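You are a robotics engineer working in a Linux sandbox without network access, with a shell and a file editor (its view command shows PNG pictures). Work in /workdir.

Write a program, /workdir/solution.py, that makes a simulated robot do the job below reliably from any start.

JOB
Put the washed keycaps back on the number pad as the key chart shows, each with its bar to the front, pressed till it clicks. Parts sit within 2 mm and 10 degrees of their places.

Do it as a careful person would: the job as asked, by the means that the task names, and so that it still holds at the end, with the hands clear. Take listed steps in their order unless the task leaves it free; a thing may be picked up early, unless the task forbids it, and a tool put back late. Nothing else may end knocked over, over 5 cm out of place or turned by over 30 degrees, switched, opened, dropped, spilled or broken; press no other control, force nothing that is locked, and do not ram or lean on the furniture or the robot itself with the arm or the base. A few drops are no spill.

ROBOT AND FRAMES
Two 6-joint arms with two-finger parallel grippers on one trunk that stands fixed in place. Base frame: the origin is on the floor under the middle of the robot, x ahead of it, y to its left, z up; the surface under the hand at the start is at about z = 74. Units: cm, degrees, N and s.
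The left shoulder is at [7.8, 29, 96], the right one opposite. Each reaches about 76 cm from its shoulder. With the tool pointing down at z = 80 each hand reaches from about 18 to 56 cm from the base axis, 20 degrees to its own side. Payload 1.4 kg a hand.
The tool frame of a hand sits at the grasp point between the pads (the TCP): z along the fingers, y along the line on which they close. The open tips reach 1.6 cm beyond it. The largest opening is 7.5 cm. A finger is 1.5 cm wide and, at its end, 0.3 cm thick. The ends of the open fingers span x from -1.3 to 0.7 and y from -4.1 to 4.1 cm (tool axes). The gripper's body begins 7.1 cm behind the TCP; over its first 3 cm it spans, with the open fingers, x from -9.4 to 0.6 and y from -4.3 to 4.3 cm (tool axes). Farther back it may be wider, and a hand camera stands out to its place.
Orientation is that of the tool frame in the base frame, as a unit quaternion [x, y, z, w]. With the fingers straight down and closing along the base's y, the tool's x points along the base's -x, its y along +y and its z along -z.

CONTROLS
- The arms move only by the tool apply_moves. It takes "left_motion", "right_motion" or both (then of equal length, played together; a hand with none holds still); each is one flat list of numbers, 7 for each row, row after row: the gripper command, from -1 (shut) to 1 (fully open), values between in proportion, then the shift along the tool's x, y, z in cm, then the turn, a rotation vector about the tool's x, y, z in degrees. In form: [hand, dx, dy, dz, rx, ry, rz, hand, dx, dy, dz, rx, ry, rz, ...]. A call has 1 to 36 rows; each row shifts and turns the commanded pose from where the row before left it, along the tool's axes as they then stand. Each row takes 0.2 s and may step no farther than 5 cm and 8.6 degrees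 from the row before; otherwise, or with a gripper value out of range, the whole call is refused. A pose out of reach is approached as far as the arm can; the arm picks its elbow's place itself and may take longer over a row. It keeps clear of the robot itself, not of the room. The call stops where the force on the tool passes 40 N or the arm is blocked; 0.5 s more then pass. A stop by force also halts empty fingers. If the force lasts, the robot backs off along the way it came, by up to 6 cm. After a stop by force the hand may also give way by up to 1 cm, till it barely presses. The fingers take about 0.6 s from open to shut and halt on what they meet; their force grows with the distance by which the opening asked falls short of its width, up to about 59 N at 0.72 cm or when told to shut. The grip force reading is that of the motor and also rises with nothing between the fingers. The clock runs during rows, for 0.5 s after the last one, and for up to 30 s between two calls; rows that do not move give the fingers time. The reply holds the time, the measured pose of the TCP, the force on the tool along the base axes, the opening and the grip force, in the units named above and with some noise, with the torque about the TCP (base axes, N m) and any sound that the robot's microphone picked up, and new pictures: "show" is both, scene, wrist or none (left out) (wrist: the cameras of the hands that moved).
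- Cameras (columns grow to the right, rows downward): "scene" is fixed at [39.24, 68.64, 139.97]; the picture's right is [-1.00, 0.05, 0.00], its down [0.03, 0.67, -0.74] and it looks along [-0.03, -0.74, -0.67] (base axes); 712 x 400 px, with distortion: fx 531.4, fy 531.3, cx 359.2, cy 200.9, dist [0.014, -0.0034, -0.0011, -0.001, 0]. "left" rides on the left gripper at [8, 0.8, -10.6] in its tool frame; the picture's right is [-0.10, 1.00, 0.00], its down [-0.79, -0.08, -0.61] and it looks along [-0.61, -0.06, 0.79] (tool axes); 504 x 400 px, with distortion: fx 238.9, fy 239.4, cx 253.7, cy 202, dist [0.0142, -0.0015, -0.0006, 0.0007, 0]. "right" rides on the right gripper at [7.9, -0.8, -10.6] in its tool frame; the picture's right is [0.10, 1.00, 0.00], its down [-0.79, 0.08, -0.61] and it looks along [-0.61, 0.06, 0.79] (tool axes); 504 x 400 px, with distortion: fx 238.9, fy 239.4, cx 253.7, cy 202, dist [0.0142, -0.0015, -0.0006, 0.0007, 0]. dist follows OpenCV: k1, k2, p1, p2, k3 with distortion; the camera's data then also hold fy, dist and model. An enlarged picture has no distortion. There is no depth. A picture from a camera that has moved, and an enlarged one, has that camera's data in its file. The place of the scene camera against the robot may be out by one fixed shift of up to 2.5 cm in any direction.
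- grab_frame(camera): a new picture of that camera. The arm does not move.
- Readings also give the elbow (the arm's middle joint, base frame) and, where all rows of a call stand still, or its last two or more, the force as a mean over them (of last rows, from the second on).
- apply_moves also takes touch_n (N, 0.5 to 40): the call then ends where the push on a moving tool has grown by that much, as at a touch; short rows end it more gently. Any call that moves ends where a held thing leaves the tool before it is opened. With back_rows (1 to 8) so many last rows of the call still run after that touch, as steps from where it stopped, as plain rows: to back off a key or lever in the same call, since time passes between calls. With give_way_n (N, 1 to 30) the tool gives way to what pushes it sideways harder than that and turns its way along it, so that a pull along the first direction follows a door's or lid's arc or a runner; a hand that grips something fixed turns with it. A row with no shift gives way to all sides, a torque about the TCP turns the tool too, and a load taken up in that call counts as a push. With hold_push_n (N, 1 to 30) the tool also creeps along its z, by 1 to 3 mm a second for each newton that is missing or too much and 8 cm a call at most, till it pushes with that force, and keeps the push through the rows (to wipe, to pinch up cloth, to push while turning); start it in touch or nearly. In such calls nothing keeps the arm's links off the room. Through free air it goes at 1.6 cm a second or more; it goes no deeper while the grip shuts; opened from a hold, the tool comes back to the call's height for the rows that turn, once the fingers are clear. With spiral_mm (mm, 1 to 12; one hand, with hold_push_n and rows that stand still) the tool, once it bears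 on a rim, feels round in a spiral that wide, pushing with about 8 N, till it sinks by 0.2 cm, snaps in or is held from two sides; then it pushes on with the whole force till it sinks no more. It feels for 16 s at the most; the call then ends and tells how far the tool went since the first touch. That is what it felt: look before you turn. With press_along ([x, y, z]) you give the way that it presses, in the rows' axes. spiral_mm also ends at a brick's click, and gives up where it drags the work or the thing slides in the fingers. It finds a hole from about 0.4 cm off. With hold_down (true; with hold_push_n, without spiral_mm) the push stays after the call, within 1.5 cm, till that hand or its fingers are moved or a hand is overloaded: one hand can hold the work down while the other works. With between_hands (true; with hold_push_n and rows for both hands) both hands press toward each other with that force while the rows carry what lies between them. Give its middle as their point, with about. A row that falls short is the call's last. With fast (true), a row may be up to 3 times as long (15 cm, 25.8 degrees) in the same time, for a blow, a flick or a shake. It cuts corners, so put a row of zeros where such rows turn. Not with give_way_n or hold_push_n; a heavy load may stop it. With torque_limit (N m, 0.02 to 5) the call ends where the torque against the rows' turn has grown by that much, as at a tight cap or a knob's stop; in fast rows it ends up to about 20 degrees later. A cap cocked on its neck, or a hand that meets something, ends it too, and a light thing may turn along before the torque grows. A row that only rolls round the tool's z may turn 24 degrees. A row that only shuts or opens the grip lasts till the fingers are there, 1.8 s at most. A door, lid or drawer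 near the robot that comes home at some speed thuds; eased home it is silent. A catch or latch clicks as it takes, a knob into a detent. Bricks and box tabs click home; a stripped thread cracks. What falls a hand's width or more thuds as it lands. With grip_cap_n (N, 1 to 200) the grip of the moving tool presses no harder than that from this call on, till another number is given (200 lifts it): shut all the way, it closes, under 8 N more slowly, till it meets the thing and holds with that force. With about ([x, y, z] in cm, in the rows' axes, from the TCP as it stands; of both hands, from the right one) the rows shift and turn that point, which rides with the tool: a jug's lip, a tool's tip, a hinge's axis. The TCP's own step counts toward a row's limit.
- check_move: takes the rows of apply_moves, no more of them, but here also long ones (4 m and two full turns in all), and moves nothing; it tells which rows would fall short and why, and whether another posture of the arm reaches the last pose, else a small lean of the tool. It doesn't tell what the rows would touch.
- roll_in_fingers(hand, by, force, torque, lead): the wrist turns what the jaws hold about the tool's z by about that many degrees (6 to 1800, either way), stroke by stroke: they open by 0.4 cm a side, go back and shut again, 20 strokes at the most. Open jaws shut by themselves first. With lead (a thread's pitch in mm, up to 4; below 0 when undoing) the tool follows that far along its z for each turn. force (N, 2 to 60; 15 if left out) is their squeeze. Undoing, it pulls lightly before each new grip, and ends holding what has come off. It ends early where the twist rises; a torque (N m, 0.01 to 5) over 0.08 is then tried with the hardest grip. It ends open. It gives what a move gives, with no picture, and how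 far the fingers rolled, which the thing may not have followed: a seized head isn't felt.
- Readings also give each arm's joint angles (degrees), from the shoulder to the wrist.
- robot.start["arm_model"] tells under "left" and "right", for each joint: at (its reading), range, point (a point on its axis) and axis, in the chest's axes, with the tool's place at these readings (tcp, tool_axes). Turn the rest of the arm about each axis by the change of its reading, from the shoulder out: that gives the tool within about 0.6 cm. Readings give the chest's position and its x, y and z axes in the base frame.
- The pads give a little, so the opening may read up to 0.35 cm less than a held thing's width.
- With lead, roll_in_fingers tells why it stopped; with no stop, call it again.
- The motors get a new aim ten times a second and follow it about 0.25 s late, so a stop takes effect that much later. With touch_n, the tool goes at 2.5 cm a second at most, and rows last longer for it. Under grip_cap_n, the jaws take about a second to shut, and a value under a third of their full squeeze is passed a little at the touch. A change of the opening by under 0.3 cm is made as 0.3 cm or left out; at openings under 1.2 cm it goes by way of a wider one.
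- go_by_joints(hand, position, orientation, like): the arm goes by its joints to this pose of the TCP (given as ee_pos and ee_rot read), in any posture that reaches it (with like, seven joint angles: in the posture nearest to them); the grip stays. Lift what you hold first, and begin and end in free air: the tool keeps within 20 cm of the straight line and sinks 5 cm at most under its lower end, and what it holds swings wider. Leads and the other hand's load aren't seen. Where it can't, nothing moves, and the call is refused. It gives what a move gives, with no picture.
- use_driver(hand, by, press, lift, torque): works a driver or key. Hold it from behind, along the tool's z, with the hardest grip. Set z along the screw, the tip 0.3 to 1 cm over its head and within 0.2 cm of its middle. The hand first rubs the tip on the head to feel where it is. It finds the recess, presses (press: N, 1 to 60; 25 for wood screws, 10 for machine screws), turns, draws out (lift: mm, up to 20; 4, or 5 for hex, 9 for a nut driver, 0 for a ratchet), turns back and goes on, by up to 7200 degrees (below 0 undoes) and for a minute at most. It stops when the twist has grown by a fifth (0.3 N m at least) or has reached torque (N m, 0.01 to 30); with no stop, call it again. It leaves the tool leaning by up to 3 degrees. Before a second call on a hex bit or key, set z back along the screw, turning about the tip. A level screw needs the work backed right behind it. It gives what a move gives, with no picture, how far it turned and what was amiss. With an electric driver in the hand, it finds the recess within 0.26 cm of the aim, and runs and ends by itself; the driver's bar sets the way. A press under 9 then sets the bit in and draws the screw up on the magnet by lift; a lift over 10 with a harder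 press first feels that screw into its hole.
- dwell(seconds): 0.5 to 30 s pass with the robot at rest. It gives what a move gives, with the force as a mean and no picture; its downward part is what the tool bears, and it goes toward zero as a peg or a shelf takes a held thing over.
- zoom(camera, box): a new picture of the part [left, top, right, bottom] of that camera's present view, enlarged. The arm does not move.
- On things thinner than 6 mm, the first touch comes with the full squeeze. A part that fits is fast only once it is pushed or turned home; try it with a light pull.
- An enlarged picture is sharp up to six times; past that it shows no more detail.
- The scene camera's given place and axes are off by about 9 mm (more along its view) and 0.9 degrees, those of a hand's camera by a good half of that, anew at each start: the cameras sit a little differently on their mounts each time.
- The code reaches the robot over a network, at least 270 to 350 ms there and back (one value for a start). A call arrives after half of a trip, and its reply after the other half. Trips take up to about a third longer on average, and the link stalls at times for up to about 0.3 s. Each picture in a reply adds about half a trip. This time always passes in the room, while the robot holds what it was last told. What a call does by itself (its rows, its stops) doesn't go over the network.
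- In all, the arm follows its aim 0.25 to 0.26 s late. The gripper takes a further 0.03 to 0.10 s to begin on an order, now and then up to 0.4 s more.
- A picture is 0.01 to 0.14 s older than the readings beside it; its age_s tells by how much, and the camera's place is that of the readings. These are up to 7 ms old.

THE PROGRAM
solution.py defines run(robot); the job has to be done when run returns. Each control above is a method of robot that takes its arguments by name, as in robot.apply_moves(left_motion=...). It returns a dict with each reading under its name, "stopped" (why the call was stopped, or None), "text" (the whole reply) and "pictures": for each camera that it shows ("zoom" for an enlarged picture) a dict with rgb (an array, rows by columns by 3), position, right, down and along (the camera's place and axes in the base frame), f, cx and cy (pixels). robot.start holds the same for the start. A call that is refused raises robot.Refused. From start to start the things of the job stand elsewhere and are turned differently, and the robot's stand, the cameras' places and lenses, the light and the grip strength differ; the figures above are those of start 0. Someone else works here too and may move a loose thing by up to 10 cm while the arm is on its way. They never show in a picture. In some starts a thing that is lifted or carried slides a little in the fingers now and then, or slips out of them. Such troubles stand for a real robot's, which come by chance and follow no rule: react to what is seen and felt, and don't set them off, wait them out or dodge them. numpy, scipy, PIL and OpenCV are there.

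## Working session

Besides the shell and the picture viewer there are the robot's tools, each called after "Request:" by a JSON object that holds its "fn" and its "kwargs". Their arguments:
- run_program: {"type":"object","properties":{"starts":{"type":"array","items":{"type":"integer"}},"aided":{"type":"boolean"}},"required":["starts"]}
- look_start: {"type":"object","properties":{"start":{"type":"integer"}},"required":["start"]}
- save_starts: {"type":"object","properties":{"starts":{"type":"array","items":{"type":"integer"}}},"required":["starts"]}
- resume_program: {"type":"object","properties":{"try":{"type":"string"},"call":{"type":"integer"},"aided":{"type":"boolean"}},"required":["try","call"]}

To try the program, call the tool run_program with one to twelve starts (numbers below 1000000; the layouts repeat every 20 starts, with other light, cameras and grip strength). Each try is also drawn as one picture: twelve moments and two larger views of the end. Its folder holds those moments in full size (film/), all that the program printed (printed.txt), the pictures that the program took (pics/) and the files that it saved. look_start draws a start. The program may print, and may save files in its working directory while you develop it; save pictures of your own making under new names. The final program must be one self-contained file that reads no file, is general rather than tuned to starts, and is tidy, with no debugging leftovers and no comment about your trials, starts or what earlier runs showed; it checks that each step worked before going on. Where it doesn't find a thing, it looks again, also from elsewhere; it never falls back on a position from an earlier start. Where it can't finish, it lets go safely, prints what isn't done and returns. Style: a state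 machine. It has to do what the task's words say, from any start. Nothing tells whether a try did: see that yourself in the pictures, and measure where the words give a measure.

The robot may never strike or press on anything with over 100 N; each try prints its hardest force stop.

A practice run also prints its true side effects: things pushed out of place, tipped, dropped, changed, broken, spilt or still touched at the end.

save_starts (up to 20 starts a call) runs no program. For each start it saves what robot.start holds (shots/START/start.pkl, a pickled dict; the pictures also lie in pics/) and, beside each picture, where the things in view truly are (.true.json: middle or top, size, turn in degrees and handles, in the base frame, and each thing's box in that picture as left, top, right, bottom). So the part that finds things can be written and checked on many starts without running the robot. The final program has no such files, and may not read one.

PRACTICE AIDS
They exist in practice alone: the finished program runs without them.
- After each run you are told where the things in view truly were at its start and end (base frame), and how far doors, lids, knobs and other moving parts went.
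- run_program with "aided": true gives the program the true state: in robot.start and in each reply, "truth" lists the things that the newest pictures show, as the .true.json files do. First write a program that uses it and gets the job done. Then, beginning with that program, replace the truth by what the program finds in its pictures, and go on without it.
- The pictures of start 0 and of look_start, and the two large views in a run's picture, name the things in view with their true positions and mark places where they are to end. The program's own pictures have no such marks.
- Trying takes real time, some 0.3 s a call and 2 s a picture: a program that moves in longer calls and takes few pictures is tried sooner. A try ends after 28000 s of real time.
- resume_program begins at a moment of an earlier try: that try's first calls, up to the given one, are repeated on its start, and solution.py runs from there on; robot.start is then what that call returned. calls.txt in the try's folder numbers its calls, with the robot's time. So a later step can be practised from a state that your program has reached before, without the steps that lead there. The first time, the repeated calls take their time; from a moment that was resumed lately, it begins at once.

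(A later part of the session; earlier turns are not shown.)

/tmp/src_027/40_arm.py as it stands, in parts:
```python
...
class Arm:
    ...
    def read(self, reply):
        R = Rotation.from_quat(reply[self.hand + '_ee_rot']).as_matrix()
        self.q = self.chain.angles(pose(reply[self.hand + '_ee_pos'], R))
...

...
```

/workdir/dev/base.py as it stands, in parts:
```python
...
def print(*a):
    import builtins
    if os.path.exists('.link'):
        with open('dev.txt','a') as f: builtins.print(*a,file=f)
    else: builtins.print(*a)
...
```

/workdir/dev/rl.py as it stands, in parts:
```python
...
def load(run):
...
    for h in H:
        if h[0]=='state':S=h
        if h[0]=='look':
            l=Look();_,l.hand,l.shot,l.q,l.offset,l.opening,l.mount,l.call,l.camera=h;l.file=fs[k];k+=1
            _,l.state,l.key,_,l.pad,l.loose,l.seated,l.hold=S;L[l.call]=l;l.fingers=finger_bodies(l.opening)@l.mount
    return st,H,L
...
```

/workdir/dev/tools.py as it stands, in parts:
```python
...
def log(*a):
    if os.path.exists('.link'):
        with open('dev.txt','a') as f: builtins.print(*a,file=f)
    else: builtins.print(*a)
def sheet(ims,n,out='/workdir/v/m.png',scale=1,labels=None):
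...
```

```bash
cd /workdir; cat src/37_fallen* src/40_arm* src/50_belief*
```

```text
# ---------------------------------------------------------------- a cap that lies any way up

FALLEN_RATING = 24  # the support that a fallen cap's edges reach in a fair view


def colour_likeness(key, colours):
    """From 0 to 1: how well each pixel suits the cap's plastic, in light or shade."""
    red, green, blue = np.moveaxis(np.log(colours + 8), -1, 0)
    if key in TEAL:
        margin = np.minimum(green - red - 0.3, green - blue + 0.25)
    elif key == 'enter':
        margin = np.minimum(red - green - 0.35, green - blue - 0.25)
    else:
        bright = green - np.percentile(green, 90) + 1.4
        margin = np.minimum.reduce([red - blue + 0.12, 0.3 - np.abs(red - green), bright])
    return np.clip(0.5 + 5 * margin, 0, 1)


class EdgeMaps:
    """A view straight at a point, split into its edges of eight directions, less those of known things.

    The point, the bodies that hide parts of the view and the known marks are given in the camera's frame.
    """

    def __init__(self, picture, key, point, half, scale, others, known):
        self.key, self.scale, self.distance = key, scale, norm(point)
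        self.frame = pose(R=aligning(UP, point))
        colours, seen, _ = picture.top_view(self.frame @ pose(UP * self.distance), half, scale, others)
        self.size = len(seen)
        level = cv2.GaussianBlur(np.log(colours + 20), (0, 0), 0.7)
        gx, gy = (cv2.Sobel(level, -1, *d, scale=1 / 4).reshape(1, -1, 3) for d in ((1, 0), (0, 1)))
        slopes = np.array([contrast(gx * np.cos(a) + gy * np.sin(a), np.array([ANY])).reshape(seen.shape)
                           for a in np.arange(8) * np.pi / 8])
        edges = np.tanh(np.maximum(slopes - np.roll(slopes, 4, 0) - 0.6 * (slopes.max(0) - slopes), 0) / 0.09)
        explained = np.zeros(edges.shape, np.uint8)
        explained[tuple(self.cells(inv(self.frame)[None], known)[0].T)] = 1
        explained = explained | np.roll(explained, 1, 0) | np.roll(explained, -1, 0)
        maps, width = [], np.ones((2 * int(0.12 * scale) + 1,) * 2)
        for edge, mask in zip(np.float32(edges), explained):
            ridge = cv2.GaussianBlur(cv2.dilate(edge, np.ones((2, 2))), (0, 0), 0.6) - 0.45
            maps.append(np.where(cv2.dilate(mask, width), np.minimum(ridge, -0.1), ridge))
        self.maps = np.float32(np.array([*maps, 3 * colour_likeness(key, colours) - 2.6]) * seen)

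    def cells(self, poses, marks):
        """Map, row and column of each mark, for each pose in this view's frame."""
        axes = poses[:, :3, :3].transpose(0, 2, 1)
        points = marks[:, :3] @ axes + poses[:, None, :3, 3]
        along = marks[:, 3:6] @ axes
        along = along - points * along[..., 2:] / points[..., 2:]
        layer = np.round(np.arctan2(along[..., 0], -along[..., 1]) * 8 / np.pi).astype(int) % 8
        uv = np.round(points[..., 1::-1] / points[..., 2:] * self.distance * self.scale + self.size / 2 - 0.1)
        return np.dstack([layer, np.clip(uv, 0, self.size - 1).astype(int)])

    def templates(self, poses):
        """For each pose, the cells of the cap's edges that show, and those of a few points that tell its colour."""
        wires, hollow = wire_frame(self.key), hollow_marks(self.key)[::3]
        inner = np.c_[MIDDLE + 0.6 * (cap_corners(self.key)[:32:2] - MIDDLE), np.ones((16, 4))]
        eye = inv(poses)[:, :3, 3]
        facing = np.maximum(eye @ wires[:, 7:10].T, eye @ wires[:, 10:].T) > 0.12 * self.distance
        shows = np.c_[facing, hollow_in_view(self.key, hollow, eye), np.ones((len(poses), len(inner)), bool)]
        cells = self.cells(poses, np.vstack([wires[:, :7], hollow, inner]))
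        cells[:, -len(inner):, 0] = 8
        return [each[chosen] for each, chosen in zip(cells, shows)]

    def rate(self, T):
        """How well the picture supports a cap at T, in the camera's frame."""
        return self.maps[tuple(self.templates((inv(self.frame) @ T)[None])[0].T)].sum()

    def search(self, reach):
        """The best pose, in the camera's frame, for each way that the cap may be turned, best first."""
        k, count = np.arange(300) + 0.5, int(reach * self.scale)
        spins = np.arange(0, 180 if EXTRA[self.key].any() else 90, 11.25)
        angles = [(a, b, c) for a, b in zip(k * 137.508, np.degrees(np.arccos(1 - k / 150))) for c in spins]
        poses = np.array([pose(UP * self.distance, R) @ pose(-MIDDLE)
                          for R in Rotation.from_euler('ZYZ', angles, degrees=True).as_matrix()])
        found = []
        for T, cells in zip(poses, self.templates(poses)):
            score = np.zeros((2 * count + 1,) * 2, np.float32)
            for layer, row, column in cells.tolist():
                score += self.maps[layer, row - count:row + count + 1, column - count:column + count + 1]
            row, column = np.subtract(divmod(score.argmax(), len(score)), count) / self.scale
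            found.append((score.max(), T, [column, row, self.distance]))
        found.sort(key=lambda each: -each[0])
        return [self.frame @ pose(R=aligning(UP, ray)) @ T for _, T, ray in found[:300]]


def spun(key, T):
    """The poses that differ from T only in which way the print faces."""
    return [T @ flat_pose(0, 0, 0, yaw) for yaw in range(0, 360, 180 if EXTRA[key].any() else 90)]


def alike(key, T, U):
    return norm(apply(T, MIDDLE) - apply(U, MIDDLE)) < 0.3 and min(angle_between(V, U) for V in spun(key, T)) < 16


def lowest(key, T):
    return apply(T, cap_corners(key))[:, 2].min()


def at_rest(T):
    """The pose turned about the cap's middle till it lies on the face that is nearest to the bottom."""
    faces = np.array([-UP, UP, *CAP_SIDES]) @ T[:3, :3].T
    return pose(apply(T, MIDDLE), aligning(faces[faces[:, 2].argmin()], -UP) @ T[:3, :3]) @ pose(-MIDDLE)


def find_fallen(picture, camera, key, point, reach, others, known):
    """Poses in the room that a cap may have whose middle shows within reach of a point: (rating, pose), best first."""
    back, guesses, fits = inv(camera), [], []
    coarse, fine = (EdgeMaps(picture, key, apply(back, point), reach + 2.6, scale, others, known) for scale in (13, 26))
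    for guess in coarse.search(reach):
        if len(guesses) < 20 and not any(alike(key, guess, T) for T in guesses):
            guesses.append(guess)
    outline = partial(cap_marks, picture, key, others, printed=False)
    for guess in guesses:
        T = picture.fit(guess, outline, guess, [1, 1, 1, 12, 12, 12], 0.14)[0]
        rest = back @ at_rest(camera @ T)
        rest = picture.fit(rest, outline, rest, [1, 1, 1, 0.7, 0.7, 0.7], 0.1)[0]
        fits += [(fine.rate(T), T), (fine.rate(rest) + 8, rest)]
    for rating, T in sorted(fits, key=lambda fit: -fit[0])[:4]:
        for U in spun(key, T) if inv(T)[2, 3] > 0.3 * norm(T[:3, 3]) else []:
            U, share, _ = fit_cap(picture, key, U, others, [0.5, 0.5, 0.5, 8, 8, 8], 0.25)
            if share > 0.85 and len(picture.visible(U, legend_marks(key), others @ U)) > 20:
                fits.append((fine.rate(U) + 30, U))
    return [(rating, camera @ T) for rating, T in sorted(fits, key=lambda fit: -fit[0])]


# ---------------------------------------------------------------- the arms

TABLE_Z, PAD_Z = 74.0, 74.2
OPEN, GRIP_FORCE = 7.5, 30
STIFFNESS = np.radians([80, 80, 80, 10, 10, 10])  # N m for each degree that a joint is off its aim
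FLEX = 1.1  # the links bend too
FRICTION = np.array([0.28, 1.0, 0.6, 0.55, 0.5, 0.45])  # degrees by which a moving joint trails its aim


class Arm:
    """One arm, steered in joint angles. q is what the motors read; q + offset is where the links are."""

    def __init__(self, robot, hand):
        self.robot, self.hand, self.side = robot, hand, 1 if hand == 'left' else -1
        self.chain = Chain(robot.start, hand)
        self.offset, self.lag = np.zeros(6), np.array([-FRICTION, FRICTION])
        self.read(robot.start)
        self.aim, self.grip, self.parked, self.text = self.q, OPEN, False, ''
        self.wide = Picture(robot.start['pictures'][hand])
        self.given_mount = self.mount = inv(self.chain.tool(self.q)) @ self.wide.place

    def read(self, reply):
        R = Rotation.from_quat(reply[self.hand + '_ee_rot']).as_matrix()
        self.q = self.chain.angles(pose(reply[self.hand + '_ee_pos'], R))
        self.opening, self.readings = reply[self.hand + '_opening'], reply[self.hand + '_joint angles']

    def settle(self):
        """Command the very pose that the arm is in: this ends any push and makes the aim known again."""
        self.aim, T = self.q, self.chain.tool(self.q)
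        try:
            self.read(self.robot.go_by_joints(hand=self.hand, position=T[:3, 3].tolist(), like=list(self.readings),
                                              orientation=Rotation.from_matrix(T[:3, :3]).as_quat().tolist()))
        except self.robot.Refused as refusal:
            print(f'The {self.hand} arm could not settle: {refusal}')
        dev_settle(self)  # dev

    @property
    def tool(self):
        return self.chain.tool(self.q + self.offset)

    @property
    def camera(self):
        return self.tool @ self.mount

    def joints(self, T):
        return self.chain.angles(T) - self.offset

    def room(self, T):
        """Degrees that one or many tool poses leave to the nearest joint limit or the stretched elbow."""
        q = self.joints(T)
        low, high = self.chain.limits.T
        return np.minimum(np.minimum(q - low, high - q).min(-1) * 3, q[..., 2] + min(self.offset[2], 0) - 1e-3)

    def between(self, a, b, step=4.8):
        """Joint aims from a to b, in steps that fit a row."""
        count = 1
        while True:
            aims = np.linspace(a, b, count + 1)
            tools = [self.chain.tool(q) for q in aims]
            moves = np.array([twist_of(inv(A) @ B) for A, B in zip(tools, tools[1:])])
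            excess = max(norm(moves[:, :3], axis=1).max() / step, norm(moves[:, 3:], axis=1).max() / 8.4)
            if excess <= 1:
                return list(aims[1:])
            count = max(count + 1, int(count * excess))

    def send(self, path):
        """Play joint aims as rows; a number among them is a new opening. True if nothing stopped the arm."""
        steps, last, self.text = [], self.aim, ''
        for item in path:
            if np.ndim(item) == 0:
                self.grip, item = float(item), last
            steps += [(self.grip, q) for q in self.between(last, item)]
            last = item
        for first in range(0, len(steps), 36):
            rows = []
            for grip, q in steps[first:first + 36]:
                rows += [2 * grip / OPEN - 1, *twist_of(inv(self.chain.tool(self.aim)) @ self.chain.tool(q))]
                self.aim = q
            reply = self.robot.apply_moves(**{self.hand + '_motion': [float(x) for x in rows]},
                                           grip_cap_n=GRIP_FORCE, show='none')
            self.read(reply)
            self.text += reply['text']
            dev_move(self, reply, steps)  # dev
            if reply['stopped']:
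                self.settle()
                return False
        return True

    def route(self, start, goal, step):
        """Joint aims between two postures on a way that sinks below neither of them."""
        aims = self.between(start, goal, step)
        heights = np.linspace(*(self.chain.tool(q + self.offset)[2, 3] for q in (start, goal)), len(aims) + 1)[1:]
        for k, z in enumerate(heights):
            T = self.chain.tool(aims[k] + self.offset)
            T = shifted(T, UP * max(0, z - T[2, 3]))
            aims[k] = self.joints(T) if self.room(T) > 0 else aims[k]
        return self.between(start, aims[0])[:-1] + aims

    def lead(self, way):
        """How far the aim has to lie beyond the joints' goal when they move this way."""
        share = np.clip(0.5 + way, 0, 1)
        return self.lag[0] * (1 - share) + self.lag[1] * share

    def rise(self, z):
        """Joint aims that take the tool straight up to height z, or as far as it can go."""
        T = self.tool
        count = int(np.ceil(max(0, z - T[2, 3] - 0.1) / 1.2))
        poses = [shifted(T, UP * height) for height in np.linspace(0, z - T[2, 3], count + 1)[1:]]
        return [q + self.lead(q - self.q) for q in (self.joints(U) for U in poses if self.room(U) > 0)]

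    def travel(self, T, z, before=(), step=4.8):
        """Go up to height z at least, over, and down to the tool pose T."""
        goal = self.joints(T)
        above = shifted(T, UP * max(0, z - T[2, 3]))
        up = self.rise(z)
        path = up + self.route(up[-1] if up else self.aim, self.joints(above) if self.room(above) > 0 else goal, step)
        self.parked = False
        return self.send([*before, *path, goal + self.lead(goal - ([self.q] + path)[-2])])

    def pushing(self, q, force):
        """How far the aims have to lie beyond the joints for the fingertips to press straight down."""
        J = self.chain.jacobian(q + self.offset, [0, 0, TIP_Z])
        return FLEX * np.degrees(J[2] * -force / 100) / STIFFNESS

    def land(self, T, height, force=0):
        """Come straight down to T from that height, all joints' play taken up first, and bear on it lightly."""
        steps = np.array([self.joints(shifted(T, UP * h)) for h in np.linspace(height, 0, int(height / 0.45) + 2)])
        slope = (steps[-1] - steps[-2]) * (len(steps) - 1) / height
        way = np.where(slope > 0.1, 1, -1)
        back, lead = steps[0] - 0.4 * way + self.lead(-way), self.lead(way)
        path = self.rise(T[2, 3] + height - 0.4) + [back, back, *(steps + lead)]
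        path += [path[-1] + self.pushing(steps[-1], force) * part for part in (0.5, 1)]
        if not self.send(path + [path[-1] if force else steps[-1] + self.lead(0)]):
            return False
        J = self.chain.jacobian(self.q, UP * TIP_Z) * np.array([1, 1, 1, 0.15, 0.15, 0.15])[:, None]
        short = np.linalg.solve(J.T @ J + 0.04 ** 2 * np.eye(6), J.T @ J @ (steps[-1] - self.q))
        log('    landed', -short, way, -(J @ short)[:3])  # dev
        if not force:
            self.lag[(way + 1) // 2, range(6)] += 0.4 * np.clip(short, -0.4, 0.4)
        return True

    def press(self, force):
        """Press straight down and ease off again. True if it clicked."""
        rest, push = self.q, self.pushing(self.q, 1)
        most, peak = (rest + push * part + self.lead(push * part) for part in (min(force, 18), force))
        self.send(self.between(self.aim, most, 3.0) + [most, peak, peak, rest + self.lead(-0.25 * np.sign(push))])
        return 'snap' in self.text

    def park(self):
        if not self.parked:
            self.parked = self.travel(pose([26, 42 * self.side, 96], pointing(0, 0)), 86)

    def look(self, point=None, zoom=1.0):
        """A picture enlarged about a point of the room, or about a pixel of the wide view."""
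        if point is None:
            point = self.wide.size / 2
        uv = point if len(point) == 2 else self.wide.pixels(apply(inv(self.camera), point))
        half = self.wide.size / zoom / 2
        uv = np.clip(uv, half, self.wide.size - half)
        box = [int(x) for x in np.round(np.r_[uv - half, uv + half])]
        shot = self.robot.zoom(camera=self.hand, box=box)['pictures']['zoom']
        picture = Picture(shot)
        self.q = self.chain.angles(picture.place @ inv(self.given_mount))
        dev_look(self, shot)  # dev
        return picture

    def fingers(self, margin=0.06):
        """The gripper as bodies in the camera's frame."""
        return finger_bodies(self.opening, margin) @ self.mount

    def calibrate(self):
        """Find how the camera truly sits on the hand from its view of the open fingertips."""
        picture = self.look(self.tool[:3, 3], 2.4)
        marks, given = finger_marks(self.opening), inv(self.given_mount)
        starts = [picture.slide(shifted(given, [0, 0, depth]), marks, 1.2) for depth in (-1.2, -0.4, 0.4, 1.2)]
        fits = [picture.fit(T, lambda _: marks, given, [2, 2, 2, 0.3, 0.3, 0.3]) for T in starts]
        T, share, _ = max(fits, key=lambda fit: fit[1])
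        log('mount', self.hand, twist_of(self.given_mount @ T), share)  # dev
        self.mount = inv(T)
        return share > 0.8


# ---------------------------------------------------------------- what is known

def standing(T):
    """Whether a cap stands on its foot on the table."""
    return lean_of(T) < 12 and T[2, 3] < TABLE_Z + 1.2


class Belief:
    """Where the things are, with a Kalman filter over both arms' joint offsets and the pad's x, y and yaw."""

    def __init__(self, arms):
        self.arms, self.postures = arms, {arm: arm.q for arm in arms}
        self.pad = flat_pose(50, 5, PAD_Z, 0)
        self.loose = {}  # poses in the room
        self.seated = {}  # poses in the pad's frame
        self.cov = np.diag(np.square([1.5, 3, 4, 4, 2, 2] * 2 + [20, 20, 180]))
        for arm in arms:
            q = arm.chain.angles(pose([45, 10 * arm.side, 85], pointing(0, 10)))
            self.update(self.rows(arm, arm.chain.jacobian(q)[:3]), np.zeros(3), 0.7 ** 2 * np.eye(3))

    def rows(self, arm, by_joints, by_pad=0):
        """The filter's rows for a measurement by one arm, whose offsets drift as its posture changes."""
        own = 6 * self.arms.index(arm) + np.arange(6)
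        self.cov[own, own] += 0.08 ** 2 + (0.004 * norm(arm.q - self.postures[arm])) ** 2
        self.postures[arm] = arm.q
        H = np.zeros((len(by_joints), 15))
        H[:, own], H[:, 12:] = by_joints, by_pad
        return H

    def update(self, H, miss, noise):
        gain = self.cov @ H.T @ inv(H @ self.cov @ H.T + noise)
        step = gain @ miss
        self.cov = self.cov - gain @ H @ self.cov
        for k, each in enumerate(self.arms):
            each.offset = each.offset + step[6 * k:6 * k + 6]
        self.pad = flat_pose(*self.pad[:2, 3] + step[12:14], PAD_Z, yaw_of(self.pad) + step[14])

    def compare(self, arm, T, cov, expected):
        """Joint Jacobian, miss and noise, in base axes, of a thing fitted at T in the arm's camera."""
        seen = arm.camera @ T
        axes = np.kron(np.eye(2), seen[:3, :3])
        miss = np.r_[expected[:3, 3] - seen[:3, 3], turn_of(expected[:3, :3] @ seen[:3, :3].T)]
        noise = 4 * axes @ cov @ axes.T + np.diag(np.square([0.08, 0.08, 0.08, 0.4, 0.4, 0.4]))
        return arm.chain.jacobian(arm.q + arm.offset, (arm.mount @ T)[:3, 3]), miss, noise

    def saw_pad(self, arm, T, cov):
        """Take in a fit of the pad. Gives its pose as this arm now sees it."""
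        own, seen = np.arange(12, 15), arm.camera @ T
        self.cov[own, own] += np.square([0.05, 0.05, 0.4])
        J, miss, noise = self.compare(arm, T, cov, self.pad)
        H = self.rows(arm, J, -np.eye(6)[:, [0, 1, 5]])
        if abs(miss[5]) > 10 or miss @ inv(H @ self.cov @ H.T + 4 * noise) @ miss > 30:
            log('    PAD MOVED', miss)  # dev
            self.pad = flat_pose(*seen[:2, 3], PAD_Z, yaw_of(seen))
            self.cov[own, own] += np.square([20, 20, 90])
            J, miss, noise = self.compare(arm, T, cov, self.pad)
        self.update(H, miss, noise)
        log('    pad miss', miss, 'offset', arm.offset)  # dev
        return arm.camera @ T

    def saw_cap(self, arm, key, T, cov):
        """Take in a fit of a loose cap. Gives its pose as this arm now sees it."""
        seen = arm.camera @ T
        if not standing(seen):
            self.loose[key] = seen
            return seen
        J, miss, noise = self.compare(arm, T, cov, flat_pose(*seen[:2, 3], TABLE_Z, yaw_of(seen)))
        self.update(self.rows(arm, J[2:5]), miss[2:5], noise[2:5, 2:5] + np.diag([0.01, 2, 2]))
        seen = arm.camera @ T
        self.loose[key] = flat_pose(*seen[:2, 3], TABLE_Z, yaw_of(seen))
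        log('    cap', key, seen[:3, 3], round(yaw_of(seen)), 'miss', miss[2:5])  # dev
        return flat_pose(*seen[:3, 3], yaw_of(seen))

    def seat(self, key, z=REST_Z, pad=None):
        """The level pose of a cap over its switch."""
        pad = self.pad if pad is None else pad
        return flat_pose(*apply(pad, SPOT[key] + UP * z), yaw_of(pad))

    def clearance(self, points, but=None):
        """How far the nearest of the points (... by n by 3) stays from the pad, its keys and the loose caps."""
        boxes = [(self.pad, [*PAD_HALF, PLATE_Z])]
        boxes += [(T @ pose(MIDDLE), [*CAP_FOOT + EXTRA[key], MIDDLE[2]]) for key, T in self.loose.items() if key != but]
        for key in CHART:
            sizes = ([[*0.8 + EXTRA[key], SEAT_Z + CAP_HEIGHT]] if key in self.seated
                     else [[0.62, 0.62, SLIDER_Z], [0.22, 0.22, STEM_Z]])
            boxes += [(self.seat(key, 0), half) for half in sizes]
        return np.min([(np.abs(apply(inv(T), points)) - half).max(-1).min(-1) for T, half in boxes], 0)

    def possible(self, key, T):
        """Whether a cap can lie at T: it is borne by something and runs into nothing."""
        gap = min(self.clearance(apply(T, wire_frame(key)[:, :3]), key), lowest(key, T) - TABLE_Z)
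        return abs(gap) < 0.5

    def known_edges(self, picture, camera, pad, but):
        """Marks, in the camera's frame, on the edges that the pad and the other caps show in a picture."""
        caps = {key: pad @ T for key, T in self.seated.items()} | self.loose
        caps = {key: T for key, T in caps.items() if key != but}
        marks = [moved_marks(pad, PLATE_MARKS)]
        marks += [moved_marks(pad @ pose(SPOT[key]), SWITCH_MARKS) for key in CHART if key not in self.seated]
        marks += [moved_marks(T, part) for key, T in caps.items() for part in (wire_frame(key), legend_marks(key))]
        bodies = [cap_body(key, -0.04) @ inv(T) for key, T in caps.items()] or NOTHING
        return moved_marks(inv(camera), picture.visible(inv(camera), np.vstack(marks), bodies))
```

```bash
cd /workdir; cat src/60_plan* src/70_job*
```

```text
# ---------------------------------------------------------------- choosing a grasp

GRIP_HEIGHT = 0.64  # of the fingertips over a cap's foot: low enough to hold, high enough to fit between keys
GRIP_MARGIN, HOVER = 1.6, 2.2
TILTS = np.arange(-25, 46, 5)
MAX_SEATING_TILT, MIN_ROOM = 30, 8
LENS = np.vstack([rectangle([1.6, 2.4], z) for z in (-12.2, -9)]) + [8, 0, 0]

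# reach: the tool's pose over the cap as it lies; hold: the cap's pose in the tool; goal: the tool's pose to set it down.
Plan = namedtuple('Plan', 'arm reach hold width goal', defaults=[None])


def fingers_at(point, yaw, tilt, lowest=0.6):
    """The tool pose whose lowest fingertip corner is level with the point; lowest: how far that corner is centred."""
    R = pointing(yaw, tilt)
    middle = R @ [0.54 * lowest * np.clip(tilt / 25, -1, 1), 0, 1.55]
    corner = R @ [0.54 * np.sign(tilt), 0, 1.55]
    return pose(point - np.r_[middle[:2], corner[2]], R)


def hand_points(opening):
    """Points on the outside of the open fingers and of the camera, in the tool frame."""
    rows = [[x, side * (opening / 2 + y + 0.25 * (TIP_Z - z)), z] for z in (1.55, 0.5, -0.5) for side in (1, -1)
            for x in (0.6, 0, -0.54 - 0.9 * (TIP_Z - z)) for y in (0, 0.3)]
    return np.vstack([rows, LENS])


def strain(arm, poses):
    """The cost of working at these tool poses and just above them; infinite beyond the arm's reach."""
    above = poses.copy()
    above[..., 2, 3] += HOVER + 0.8
    room = np.minimum(arm.room(poses), arm.room(above))
    return np.where(room < MIN_ROOM, np.inf, np.maximum(0, 32 - room))


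def grasps(belief, key):
    """All ways to take a loose cap by two sides: (cost, tilt, plan). A skewed cap squares up as the fingers shut."""
    cap = belief.loose[key]
    corners = apply(cap, cap_corners(key))
    point = np.r_[apply(cap, UP * CAP_HEIGHT / 2)[:2], corners[:, 2].min() + GRIP_HEIGHT]
    options = []
    for axis, sign in product(range(2), (1, -1)):
        across, width = cap[:3, axis] * sign, 2 * (CAP_FOOT + EXTRA[key][axis])
        if abs(across[2]) > 0.3:
            continue
        yaw = np.degrees(np.arctan2(-across[0], across[1]))
        for skew in (0, 12, -12, 24, -24):
            poses = np.array([fingers_at(point, yaw + skew, tilt) for tilt in TILTS])
            points = hand_points(width + GRIP_MARGIN)
            free = belief.clearance(np.array([apply(T, points) for T in poses]), key)
            for arm in belief.arms:
                costs = strain(arm, poses) + abs(skew) + 80 * np.maximum(0, 0.5 - free) + 2 * width
                options += [(cost, tilt, Plan(arm, inv(cap) @ T, inv(fingers_at(point, yaw, tilt)) @ cap, width))
                            for cost, tilt, T in zip(costs, TILTS, poses) if np.isfinite(cost)]
    return options


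def plan_seating(belief, key, options):
    """The best of the grasps with which the cap can go straight onto its switch, or None."""
    best = 70, None
    for cost, tilt, plan in options if lean_of(belief.loose[key]) < 20 else []:
        if -10 <= tilt <= MAX_SEATING_TILT:
            cost += strain(plan.arm, belief.seat(key) @ inv(plan.hold)) + abs(tilt - 3) + 3 * plan.arm.parked
            best = min(best, (cost, plan), key=lambda option: option[0])
    log('  seating cost', round(float(best[0]), 1))  # dev
    return best[1]


def free_spots(belief, key):
    """A few roomy places on the table that both arms reach well."""
    grid = np.array([[x, y, TABLE_Z] for x in np.arange(30, 44.0) for y in np.arange(-16, 17.0)])
    free = belief.clearance(grid[:, None] + UP * 0.1, key)
    spots = []
    for side in (-7, 0, 7):
        cost = 4 * np.maximum(0, 4.5 - free) ** 2 + 0.5 * norm(grid[:, :2] - [36, side], axis=1)
        spots.append(grid[cost.argmin()])
    return spots


def work_left(belief, R):
    """How far from being seated a cap is that is let go with these axes (... by 3 by 3)."""
    lean = np.degrees(np.arccos(np.clip(R[..., 2, 2], -1, 1)))
    yaw = np.degrees(np.arctan2(R[..., 1, 0] - R[..., 0, 1], R[..., 0, 0] + R[..., 1, 1]))
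    upright = np.abs(wrap(yaw - yaw_of(belief.pad))) / 3 + 2 * lean
    on_side = 250 + 60 * np.abs(R[..., 1, 2]) + np.abs(lean - 100)
    return np.where(lean < 45, upright, np.where(lean < 122, on_side, 600))


def plan_regrasp(belief, key, options):
    """The best way to set the cap down nearer, better turned or more upright, or None."""
    turns = list(product(range(-180, 180, 15), TILTS))
    goals = np.array([fingers_at(spot + UP * GRIP_HEIGHT, *each) for spot in free_spots(belief, key) for each in turns])
    free = belief.clearance(np.einsum('gij,nj->gni', goals[:, :3, :3], LENS) + goals[:, None, :3, 3], key)
    effort = {arm: strain(arm, goals) + 80 * np.maximum(0, 0.5 - free) for arm in belief.arms}
    best = np.inf, None
    for cost, tilt, plan in options:
        costs = cost + abs(tilt) / 4 + effort[plan.arm] + work_left(belief, goals[:, :3, :3] @ plan.hold[:3, :3])
        best = min(best, (costs.min(), plan._replace(goal=goals[costs.argmin()])), key=lambda option: option[0])
    log('  regrasp cost', round(float(best[0]), 1))  # dev
    return best[1]


def plan_view(arms, point, distance):
    """An arm and a tool pose from which a point of the table shows in the free upper part of the picture."""
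    turns = list(product(range(-30, 31, 10), TILTS))
    best = np.inf, None, None
    for arm in arms:
        ahead = apply(arm.mount, distance * np.array([0, -0.42, 0.91]))
        poses = np.array([pose(point - pointing(*each) @ ahead, pointing(*each)) for each in turns])
        costs = (strain(arm, poses) + np.abs(turns) @ [0.3, 0.5] + 3 * np.maximum(0, poses[:, 0, 3] - 52)
                 + 4 * arm.parked - 0.3 * point[1] * arm.side)
        best = min(best, (costs.min(), arm, poses[costs.argmin()]), key=lambda option: option[0])
    return best[1:]


# ---------------------------------------------------------------- the job

CARRY_Z = PAD_Z + RIM_Z + HOVER + GRIP_HEIGHT + TIP_Z
PRESS_FORCES = (17, 22, 26, 32)


class State(Enum):
    CALIBRATE = auto()
    FIND_PAD = auto()
    SEARCH = auto()
    CHOOSE = auto()
    APPROACH = auto()
    GRASP = auto()
    CARRY = auto()
    INSERT = auto()
    PRESS = auto()
    SET_DOWN = auto()
    RELEASE = auto()
    INSPECT = auto()
    DONE = auto()


class Job:
    def __init__(self, robot):
        self.arms = [Arm(robot, hand) for hand in ('left', 'right')]
        self.belief = Belief(self.arms)
        self.key = self.plan = self.target = self.hold = None
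        self.views, self.clicked, self.tries = [], set(), Counter()
        self.press_force = PRESS_FORCES[0]

    def run(self):
        state = State.CALIBRATE
        while state is not State.DONE:
            dev_state(self, state)  # dev
            state = getattr(self, state.name.lower())()
        for arm in self.arms:
            arm.park()

    # ---- helpers

    def use(self, arm):
        for other in self.arms:
            if other is not arm:
                other.park()
        self.arm = arm
        return arm

    def again(self, what, limit):
        """Count one more try of something; False once there have been too many."""
        self.tries[what, self.key] += 1
        return self.tries[what, self.key] <= limit

    def unplaced(self):
        return [key for key in CHART if key not in self.belief.seated]

    def missing(self):
        return [key for key in self.unplaced() if key not in self.belief.loose]

    def view(self, point, distance, arms=None):
        arm, T = plan_view(arms or self.arms, np.r_[point[:2], TABLE_Z], distance)
        if arm:
            self.use(arm).travel(T, CARRY_Z, [OPEN] if self.hold is None else [])
        return arm

    def hidden(self, margin=0.06):
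        """What the hand hides of the picture, a held cap included."""
        held = [] if self.hold is None else [cap_body(self.key, 0.15) @ inv(self.hold) @ self.arm.mount]
        return np.array([*self.arm.fingers(margin), *held])

    def spot_pad(self):
        """Look for the pad anywhere in view."""
        arm, belief = self.arm, self.belief
        for guess in pad_guesses(arm.look(), arm.camera, self.hidden(0.25))[:2]:
            guess = inv(arm.camera) @ guess
            picture = arm.look(apply(arm.camera, guess[:3, 3]), np.clip(guess[2, 3] / 11, 1, 3))
            T, share, cov = catch_pad(picture, guess, belief.seated, self.hidden())
            log('  spot_pad', (arm.camera @ T)[:3, 3], round(yaw_of(arm.camera @ T)), round(share, 2))  # dev
            if share > PAD_SHARE and lean_of(arm.camera @ T) < 10:
                belief.saw_pad(arm, T, cov)
                return True
        return False

    def spot_cap(self, point, reach=1.2):
        """Look closely at a point of the table. Gives the name and pose of the cap that stands there."""
        arm = self.arm
        point = np.r_[point[:2], TABLE_Z + 0.6]
        picture = arm.look(point, np.clip(norm(point - arm.camera[:3, 3]) / 4, 3, 6))
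        (likeness, key, guess), *rest = read_print(picture, arm.camera, point, reach=reach)
        log('  read', key, round(float(likeness), 2), rest[0][1], round(float(rest[0][0]), 2))  # dev
        if likeness > LIKENESS and key in self.unplaced():
            T, share, cov = fit_cap(picture, key, inv(arm.camera) @ guess, arm.fingers(), [1, 1, 1, 3, 3, 8], 0.1)
            if share > CAP_SHARE:
                return key, self.belief.saw_cap(arm, key, T, cov)
            log('  POOR cap fit', share)  # dev
        return None, None

    def scan(self):
        """Read the caps in view that are not yet known."""
        arm, blanks = self.arm, 0
        for point in cap_guesses(arm.look(), arm.camera, arm.fingers(0.25)):
            if self.missing() and blanks < 2 and self.belief.clearance(point[None]) > 0.8:
                blanks += self.spot_cap(point)[0] is None

    def see_held(self, zoom):
        """Fit the held cap and the pad in one picture. Gives the pad's pose as the arm sees it, or None."""
        arm, belief = self.arm, self.belief
        cap = (arm.tool @ self.hold)[:3, 3]
        toward = apply(belief.pad, UP * 2) - cap
        picture = arm.look(cap + toward * min(0.5, 1.6 / norm(toward)), zoom)
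        U, share, _ = fit_cap(picture, self.key, inv(arm.mount) @ self.hold, arm.fingers(), [0.4, 0.4, 0.4, 8, 8, 5], 0.5)
        log('  held', twist_of(inv(self.plan.hold) @ arm.mount @ U), round(share, 2), arm.opening)  # dev
        if share > CAP_SHARE:
            self.hold = arm.mount @ U
        guess = inv(arm.camera) @ belief.pad
        for search, depth in ((0.6, 0), (1.5, 0), (1.5, 0.7), (1.5, -0.7)):
            T, share, cov = fit_pad(picture, shifted(guess, UP * depth), belief.seated, self.hidden(), [1, 1, 1, 2, 2, 3], search)
            log('  pad', round(share, 2))  # dev
            if share > PAD_SHARE:
                return belief.saw_pad(arm, T, cov)
        return None

    # ---- states

    def calibrate(self):
        for arm in self.arms:
            arm.settle()
            arm.park()
            arm.calibrate()
        return State.FIND_PAD

    def find_pad(self):
        for arm in self.arms:
            self.view(self.belief.pad[:3, 3], 29, [arm])
            self.spot_pad()
            self.scan()
        y = self.belief.pad[1, 3]
        self.views = [(37, y - 12), (58, y - 16), (37, y + 14), (57, y + 20), (47, y + 26), (46, y - 24), (64, y), (32, y)]
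        return State.SEARCH

    def search(self):
        if not self.missing() or not self.views:
            return State.CHOOSE
        if self.view(self.views.pop(0), 29):
            self.scan()
        return State.SEARCH

    def choose(self):
        belief = self.belief
        keys = [key for key in belief.loose if self.tries['pick', key] < 4]
        if not keys:
            return State.INSPECT
        self.key = max(keys, key=lambda key: belief.seat(key)[0, 3] - 0.1 * belief.seat(key)[1, 3])
        self.again('pick', 4)
        options = grasps(belief, self.key)
        self.plan = plan_seating(belief, self.key, options) or plan_regrasp(belief, self.key, options)
        return State.APPROACH if self.plan else State.CHOOSE

    def approach(self):
        plan, cap = self.plan, self.belief.loose[self.key]
        log('  plan', plan.arm.hand, 'tilt', round(np.degrees(np.arcsin(-(cap @ plan.reach)[2, 0]))), 'regrasp' * (plan.goal is not None))  # dev
        self.use(plan.arm).travel(shifted(cap @ plan.reach, UP * HOVER), CARRY_Z, [plan.width + GRIP_MARGIN])
        key, self.target = self.spot_cap(cap[:3, 3], 1.5)
        if key != self.key:
            del self.belief.loose[self.key]
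            return State.CHOOSE
        return State.GRASP

    def grasp(self):
        arm, plan = self.arm, self.plan
        for attempt in range(3):
            arm.land(self.target @ plan.reach, HOVER if attempt == 0 else 1.0)
            picture = arm.look(apply(self.target, UP * 0.6), 4.5)
            T, share, cov = fit_cap(picture, self.key, inv(arm.camera) @ self.target, arm.fingers(), [1, 1, 1, 3, 3, 5], 0.5)
            if share < CAP_SHARE:
                return State.CHOOSE
            self.target = self.belief.saw_cap(arm, self.key, T, cov)
            miss = apply(arm.tool, UP * TIP_Z) - apply(self.target @ plan.reach, UP * TIP_Z)
            log('  at grasp', miss, round(share, 2))  # dev
            if norm(miss[:2]) < 0.25 and abs(miss[2]) < 0.14:
                break
        arm.send([0, 0])
        log('  shut', arm.opening)  # dev
        if abs(arm.opening - plan.width + 0.35) > 0.35:
            return State.RELEASE
        self.hold = plan.hold
        del self.belief.loose[self.key]
        return State.CARRY

    def carry(self):
        arm, plan = self.arm, self.plan
        goal = self.belief.seat(self.key, RIM_Z) @ inv(self.hold) if plan.goal is None else plan.goal
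        arm.travel(shifted(goal, UP * HOVER), CARRY_Z, step=2.6)
        if 'left the tool' in arm.text or arm.opening < 1:
            return State.RELEASE
        return State.INSERT if plan.goal is None else State.SET_DOWN

    def insert(self):
        arm, belief = self.arm, self.belief
        pad, trim = self.see_held(2.7), np.zeros(3)
        for attempt in range(5):
            if pad is None:
                return State.DONE
            arm.land(shifted(belief.seat(self.key, REST_Z, pad), trim) @ inv(self.hold), 1.8, 3)
            pad = self.see_held(3.2)
            if pad is None:
                return State.DONE
            miss = twist_of(pose(-SPOT[self.key]) @ inv(pad) @ arm.tool @ self.hold)
            log('  INSERT', miss)  # dev
            if norm(miss[:2]) < 0.12 and miss[2] < 1.73:
                return State.PRESS
            trim[:2] -= 0.6 * pad[:2, :2] @ miss[:2]
        return State.DONE

    def press(self):
        for force in PRESS_FORCES:
            if force >= self.press_force and self.arm.press(force):
                self.press_force = min(force, PRESS_FORCES[-2])
                self.clicked.add(self.key)
                break
        log('  PRESS', force, self.key in self.clicked)  # dev
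        self.belief.seated[self.key] = pose(SPOT[self.key] + UP * SEAT_Z)
        return State.RELEASE

    def set_down(self):
        arm, goal = self.arm, self.plan.goal
        arm.land(shifted(goal, -0.4 * UP), 1.8)
        cap = goal @ self.hold
        self.belief.loose[self.key] = flat_pose(*cap[:2, 3], TABLE_Z, yaw_of(cap))
        return State.RELEASE

    def release(self):
        arm, self.hold = self.arm, None
        opening = max(arm.opening, 1.3) + (0.5 if self.key in self.belief.seated else 1.2)
        arm.send([opening, opening, *arm.rise(arm.tool[2, 3] + 2)])
        dev_release(self)  # dev
        return State.CHOOSE

    def inspect(self):
        self.view(self.belief.pad[:3, 3], 22)
        self.spot_pad()
        return State.DONE


def run(robot):
    Job(robot).run()
```

```bash
cd /workdir; cat dev/tools.py dev/summ.py dev/ed.py dev/exp.sh dev/rl.py dev/t_plan.py dev/t_fallen.py
```

```text
import pickle, os, glob, builtins, time
np.set_printoptions(precision=2,suppress=True,linewidth=200)
def log(*a):
    if os.path.exists('.link'):
        with open('dev.txt','a') as f: builtins.print(*a,file=f)
    else: builtins.print(*a)
def sheet(ims,n,out='/workdir/v/m.png',scale=1,labels=None):
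    H=max(i.shape[0] for i in ims);W=max(i.shape[1] for i in ims);T=[]
    for k,i in enumerate(ims):
        t=np.zeros((H,W,3),np.uint8);t[:i.shape[0],:i.shape[1]]=np.clip(i if i.ndim==3 else i[...,None],0,255)
        t=cv2.resize(t,None,fx=scale,fy=scale,interpolation=cv2.INTER_AREA)
        if labels is not None: cv2.putText(t,str(labels[k]),(2,12),0,0.45,(255,255,0),1)
        T.append(t)
    while len(T)%n:T.append(T[0]*0)
    cv2.imwrite(out,np.vstack([np.hstack(T[i:i+n]) for i in range(0,len(T),n)])[...,::-1])
def draw(v,T,P,col=(0,255,0),im=None,s=1):
    if im is None: im=cv2.resize(np.clip(v.rgb*1.3,0,255).astype(np.uint8),None,fx=s,fy=s,interpolation=cv2.INTER_CUBIC)
    for u in (v.pixels(apply(T,P[:,:3]))+.5)*s-.5:
        if np.abs(u).max()<5000: cv2.circle(im,tuple(np.round(u*16).astype(int)),8,col,-1,cv2.LINE_AA,4)
    return im
def read(r,h): return pose(r[h+'_ee_pos'],Rotation.from_quat(r[h+'_ee_rot']).as_matrix())
HIST=[];CALLS=[0]
def dev_move(a,r,steps):
    CALLS[0]+=1
    HIST.append(('move',a.hand,np.array([q for g,q in steps]),a.q.copy(),a.offset.copy(),{k:v for k,v in r.items() if k not in('pictures','text','truth')}))
    extra=[l for l in r['text'].split('\n') if not l.startswith(('left_','right_','chest','clock','left joints','right joints','truth','stops so far'))]
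    if extra:log('   TEXT',CALLS[0],extra)
def dev_settle(a):
    CALLS[0]+=1
    HIST.append(('move',a.hand,np.array([a.aim]),a.q.copy(),a.offset.copy(),{'stopped':None,a.hand+'_opening':a.opening}))
def dev_look(a,shot):
    CALLS[0]+=1
    HIST.append(('look',a.hand,{k:v for k,v in shot.items() if k!='rgb'},a.q.copy(),a.offset.copy(),a.opening,a.mount.copy(),CALLS[0],a.camera))
def truth(r):
    return {t['name'].split()[0]:t for t in r.get('truth',[])}
def dev_state(j,state):
    b=j.belief
    HIST.append(('state',state.name,j.key,CALLS[0],b.pad.copy(),dict(b.loose),dict(b.seated),j.hold))
    HIST.append(('job',CALLS[0],state.name,freeze(j)))
    log(CALLS[0],state.name,j.key,round(time.time()-T0))
def dev_release(j):
    a,b=j.arm,j.belief
    if j.key not in b.seated:return
    p=a.look(apply(b.pad,SPOT[j.key]*.7+UP*2.5),2.7)
    T,sh,cov=fit_pad(p,inv(a.camera)@b.pad,b.seated,a.fingers(),[1,1,1,2,2,3],.8)
    U,sh2,_=fit_cap(p,j.key,T@b.seated[j.key],a.fingers(),[.3,.3,.3,5,5,5],.2)
    log('  AFTER',twist_of(pose(-SPOT[j.key])@inv(T)@U),round(sh,2),round(sh2,2))
def freeze(j):
    import copy
    def f(v):
        if isinstance(v,Arm):return('ARM',v.hand)
        if isinstance(v,Plan):return('PLAN',[f(x) for x in v])
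        if isinstance(v,(list,tuple)):return type(v)(f(x) for x in v)
        if isinstance(v,State):return('STATE',v.name)
        if isinstance(v,dict) and any(isinstance(k,Arm) for k in v):return('BYARM',{k.hand:x for k,x in v.items()})
        return copy.deepcopy(v)
    d=lambda o:{k:f(v) for k,v in vars(o).items() if k not in('robot','wide','chain','belief','arms')}
    return d(j),d(j.belief),[d(a) for a in j.arms]
def thaw(robot,run,call,last=True):
    st,H=pickle.load(open(glob.glob(f'/workdir/runs/{run}*/log.pkl')[0],'rb'))
    now=robot.start;robot.start=st;j=Job(robot);A={a.hand:a for a in j.arms}
    _,_,state,(dj,db,da)=[h for h in H if h[0]=='job' and h[1]==call][-1 if last else 0]
    def g(v):
        if isinstance(v,tuple) and len(v)==2 and isinstance(v[0],str):
            if v[0]=='ARM':return A[v[1]]
            if v[0]=='PLAN':return Plan(*[g(x) for x in v[1]])
            if v[0]=='STATE':return State[v[1]]
            if v[0]=='BYARM':return{A[k]:x for k,x in v[1].items()}
        if isinstance(v,(list,tuple)):return type(v)(g(x) for x in v)
        return v
    for o,d in zip([j,j.belief]+j.arms,[dj,db]+da):
        for k,v in d.items():setattr(o,k,g(v))
    CALLS[0]=call;return j,State[state]
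def old_arm(robot,run,call,hand='left'):
    st,H=pickle.load(open(glob.glob(f'/workdir/runs/{run}*/log.pkl')[0],'rb'));robot.start=st;a=Arm(robot,hand)
    for h in [h for h in H if h[0] in('move','look')][:call]:
        if h[1]!=hand:continue
        a.q,a.offset=h[3],h[4]
        if h[0]=='move':a.aim=h[2][-1] if not h[5]['stopped'] else h[3];a.opening=h[5][hand+'_opening']
        else:a.mount=h[6]
    CALLS[0]=call;return a
T0=time.time()
if 'Job' in globals():
  _run=run
  def run(robot):
    try:globals().get('experiment',_run)(robot)
    except Exception:
        import traceback;log(traceback.format_exc());raise
    finally:
        pickle.dump(({k:v for k,v in robot.start.items()},HIST),open('log.pkl','wb'));log('END',CALLS[0],round(time.time()-T0))
import sys,glob,re
# one line per pick
for d in sorted(sum((glob.glob(f'/workdir/runs/{a}*') for a in sys.argv[1:]),[])):
    print('==',d.split('/')[-1]);line=''
    for l in open(d+'/dev.txt'):
        l=l.rstrip();nums=lambda s:[float(x) for x in re.findall(r'-?\d+\.?\d*',s)]
        m=re.match(r'(\d+) ([A-Z_]+) (\S+) (\d+)',l)
        if m:
            if m[2]=='APPROACH':print(line);line=f'{m[1]} {m[3]}'
            elif m[2] not in('CHOOSE','GRASP','CARRY','INSERT','PRESS','RELEASE','SEARCH','CHECK'):line+=f' <{m[2]}@{m[1]}>'
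        elif l.startswith('  plan'):line+=' '+l.split()[1][0]+l.split()[3]+('R' if 'regrasp' in l else '')
        elif l.startswith('  at grasp'):n=nums(l);line+=f' g({(n[0]**2+n[1]**2)**.5:.2f},{n[2]:.2f})'
        elif l.startswith('  held'):
            n=nums(l)
            if ' h' not in line:line+=f' h{n[2]:.2f}'
            if n[6]<.85:line+=f' heldshare{n[6]}'
        elif l.startswith('  pad '):
            if nums(l)[0]<.88:line+=f' pad{nums(l)[0]}'
        elif l.startswith('  INSERT'):n=nums(l);line+=f' I({n[0]:.2f},{n[1]:.2f},{n[2]:.2f})'
        elif l.startswith('  PRESS'):line+=' P'+l.split()[1]+('' if 'True' in l else '!NOCLICK')
        elif l.startswith('  AFTER'):n=nums(l);line+=f' A({(n[0]**2+n[1]**2)**.5:.2f},{n[2]:.2f})'
        elif 'TEXT' in l:
            if 'blocked' in l:line+=' blk'
            elif 'snap' not in l:line+=' '+l.strip()[:110]
        elif re.search('MOVED|POOR|Traceback|Error|^END|^  ![A-Za-z]',l):line+=' '+l.strip()[:110]
    print(line)
def sub(f,a,b,n=1):
    import glob
    f=glob.glob(f'/workdir/src/{f}*')[0] if f[0].isdigit() else f
    s=open(f).read();assert s.count(a)>=1,(f,a);assert n==0 or s.count(a)==1,('many',f,a);open(f,'w').write(s.replace(a,b))
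cd /workdir; cat src/[0-9]*.py dev/tools.py - > solution.py; python3 -c "import solution"
exec(open('/workdir/dev/lib.py').read())
import json,sys
class Look:pass
def load(run):
    d=glob.glob(f'/workdir/runs/{run}*')[0];st,H=pickle.load(open(d+'/log.pkl','rb'));fs=sorted(glob.glob(d+'/pics/*zoom.png'));L={};k=len(fs)-sum(h[0]=='look' for h in H);S=None
    for h in H:
        if h[0]=='state':S=h
        if h[0]=='look':
            l=Look();_,l.hand,l.shot,l.q,l.offset,l.opening,l.mount,l.call,l.camera=h;l.file=fs[k];k+=1
            _,l.state,l.key,_,l.pad,l.loose,l.seated,l.hold=S;L[l.call]=l;l.fingers=finger_bodies(l.opening)@l.mount
    return st,H,L
def pic(l): return Picture(dict(l.shot,rgb=cv2.imread(l.file)[...,::-1]))
def show_fit(p,T,marks,s=2,im=None,gain=1.3):
    if im is None: im=cv2.resize(np.clip(p.rgb*gain,0,255).astype(np.uint8),None,fx=s,fy=s,interpolation=cv2.INTER_CUBIC)
    uv,n=p.normals(T,marks);m,st,_=p.edges(uv,n,marks[:,6].astype(int),2.)
    ok=(np.abs(m)<1)&(st>6);draw(p,T,marks[ok],(0,255,0),im,s);draw(p,T,marks[~ok&(st>6)],(255,255,0),im,s);draw(p,T,marks[st<=6],(0,255,255),im,s);return im
LAST=[None]
_fit=Picture.fit
def _f(self,T,marks_at,*a,**k):
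    r=_fit(self,T,marks_at,*a,**k);LAST[0]=marks_at;return r
Picture.fit=_f
exec(open('/workdir/dev/lib.py').read())
import json
def truths(s):
    th={}
    for f in glob.glob(f'/workdir/shots/{s%20}/pics/*.true.json'):
        for t in json.load(open(f))['things']: th[t['name'].split()[0]]=t
    return th
log=lambda *a:None
class R:pass
for s in range(20):
    r=R();r.start=pickle.load(open(f'/workdir/shots/{s}/start.pkl','rb'));A=[Arm(r,h) for h in('left','right')];b=Belief(A);th=truths(s)
    p=th.pop('number');b.pad=flat_pose(*p['centre'][:2],PAD_Z,p['yaw'])
    b.loose={k:flat_pose(*t['centre'][:2],74,t['yaw']) for k,t in th.items()}
    out=[];t=time.time()
    for k in sorted(th,key=lambda k:-b.seat(k)[0,3]):
        txt=k+':'
        for n in range(4):
            o=grasps(b,k);pl=plan_seating(b,k,o)
            if pl is None: pl=plan_regrasp(b,k,o)
            if pl is None: txt+='NONE';break
            T=b.loose[k]@pl.reach;tilt=np.degrees(np.arcsin(-T[2,0]));sk=np.degrees(norm(Rotation.from_matrix((pl.reach@pl.hold)[:3,:3]).as_rotvec()))
            txt+=f"{pl.arm.hand[0]}{tilt:.0f}"+(f"s{sk:.0f}" if sk>1 else '')
            if pl.goal is None:break
            C=pl.goal@pl.hold;b.loose[k]=flat_pose(*C[:2,3],74,yaw_of(C));txt+='>'
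        del b.loose[k];out.append(txt)
    print(s,p['centre'][:2],p['yaw'],' '.join(out),round(time.time()-t,1))
exec(open('/workdir/dev/rl.py').read())
log=lambda *a:None
def bel(l,pad):
    b=Belief.__new__(Belief);b.pad=pad;b.loose={};b.seated=l.seated;return b
def best(b,p,l,key,pt,reach):
    F=find_fallen(p,l.camera,key,pt,reach,l.fingers,b.known_edges(p,l.camera,b.pad,key))
    return next(((r,T) for r,T in F if b.possible(key,T)),(-99,np.eye(4)))
P={'eight':([48.9,15.1,76.5],138),'star':([51,15.1,77.4],0),'plus':([44,19.2,74.5],180),'nine':([41.5,12.9,74.5],180),'minus':([32.3,33,74.5],180),'six':([38.5,17.8,74.8],103)}
st,H,L=load('030');rng=np.random.default_rng(0)
for c,l in L.items():
    p=pic(l);xyz,lean=P[l.key];pad=flat_pose(48.7,13.0,PAD_Z-.1,94)
    if xyz[2]>76:
        T,sh,_=fit_pad(p,inv(l.camera)@pad,l.seated,l.fingers,[1,1,1,2,2,3],.6);pad=l.camera@T;print('pad',round(sh,2),end=' ')
    r,T=best(bel(l,pad),p,l,l.key,np.array(xyz)+np.r_[rng.uniform(-1,1,2),0],2.)
    print(c,l.key,lean,f"{r:.0f} {apply(T,MIDDLE)-xyz} {lean_of(T):.0f}")
for run,calls in(('027_start20',(328,)),('028',(213,216,247,250))):
  st,H,L=load(run)
  for c in calls:
    l=L[c];p=pic(l);C=inv(l.camera);T,sh,_=fit_pad(p,C@l.pad,l.seated,l.fingers,[1,1,1,3,3,3],1.5);pad=l.camera@T
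    for key in ('eight','star','enter','zero'):
        out=[];t=time.time()
        for x,y in product((-3.3,3.3),(-3.8,3.8)):
            r,T=best(bel(l,pad),p,l,key,apply(pad,[x,y,2.2]),3.9);out.append(f"{r:.0f} {apply(inv(pad)@T,MIDDLE).round(1)} {lean_of(T):.0f}" if r>-99 else '-')
        print(run,c,round(sh,2),key,' | '.join(out),round(time.time()-t),flush=True)
```

```bash
cd /workdir; cat runs/*/dev.txt | grep TEXT | sed -E 's/TEXT [0-9]+//; s/-?[0-9]+(\.[0-9]+)?/N/g' | sort | uniq -c | sort -rn | cut -c1-330; cat dev/lib.py; python3 - <<'E'
import pickle,glob
for d in sorted(glob.glob('/workdir/runs/02[2-8]*/log.pkl')):
    try: st,H=pickle.load(open(d,'rb'))
    except Exception as e: print(d,e); continue
    M=[h for h in H if h[0]=='move']
    for i,h in enumerate(M):
        if h[5]['stopped'] and 'left the' in str(h[5]['stopped']): print(d.split('/')[-2],h[5]['stopped'],h[5][h[1]+'_opening'],M[i+1][5][h[1]+'_opening'] if i+1<len(M) else None,h[5][h[1]+'_ee_pos'])
E
```

```text
     50     ['stops so far: N']
     33     ['heard: snap']
     11     ['stopped in row N (left hand): the arm was blocked (hand on something outside); the commanded pose is now the measured one']
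      3     ['stops so far: N', 'stopped in row N (left hand): the arm was blocked (hand on something outside); the commanded pose is now the measured one']
      2    TEXT ['stops so far: N']
      2    TEXT ['stops so far: N', 'stopped in row N (left hand): the arm was blocked (hand on something outside); the commanded pose is now the measured one']
      2    TEXT ['stopped in row N (left hand): the held thing left the tool; the commanded pose is now the measured one']
      2    TEXT ['left hand out of reach, approached as far as the arm can: row N (row N: the arm is stretched; short by N cm and N degrees)']
      2    TEXT ['heard: snap']
      2     ['stopped in row N (left hand): the held thing left the tool; the commanded pose is now the measured one']
      2     ['heard: snap', 'stops so far: N']
      1     ['stopped in row N (left hand): the force on the tool passed its limit at N N (the readings are from after the stop); the commanded pose is now the measured one']
      1     ['heard: snap', 'stopped in row N (right hand): the arm was blocked; the commanded pose is now the measured one']
      1     ["left hand out of reach, approached as far as the arm can: row N (row N: the arm would meet the robot's body; short by N cm and N degrees)"]
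import glob as _g
for _f in sorted(_g.glob('/workdir/src/[0-9]*.py'))+['/workdir/dev/tools.py']: exec(compile(open(_f).read(),_f,'exec'))
027_start25 stopped in row 1 (left hand): the held thing left the tool; the commanded pose is now the measured one 3.23 3.52 [47.55, 15.69, 79.51]
```

```bash
cd /workdir; python3 - <<'E'
exec(open('/workdir/dev/lib.py').read())
ims=[]
for s in range(20):
    im=cv2.imread(sorted(glob.glob(f'/workdir/shots/{s}/pics/*scene.png'))[0])[...,::-1]
    ims.append(im[90:330,60:460])
sheet(ims,5,scale=.9,labels=list(range(20)))
E
```

```text
(no output)
```

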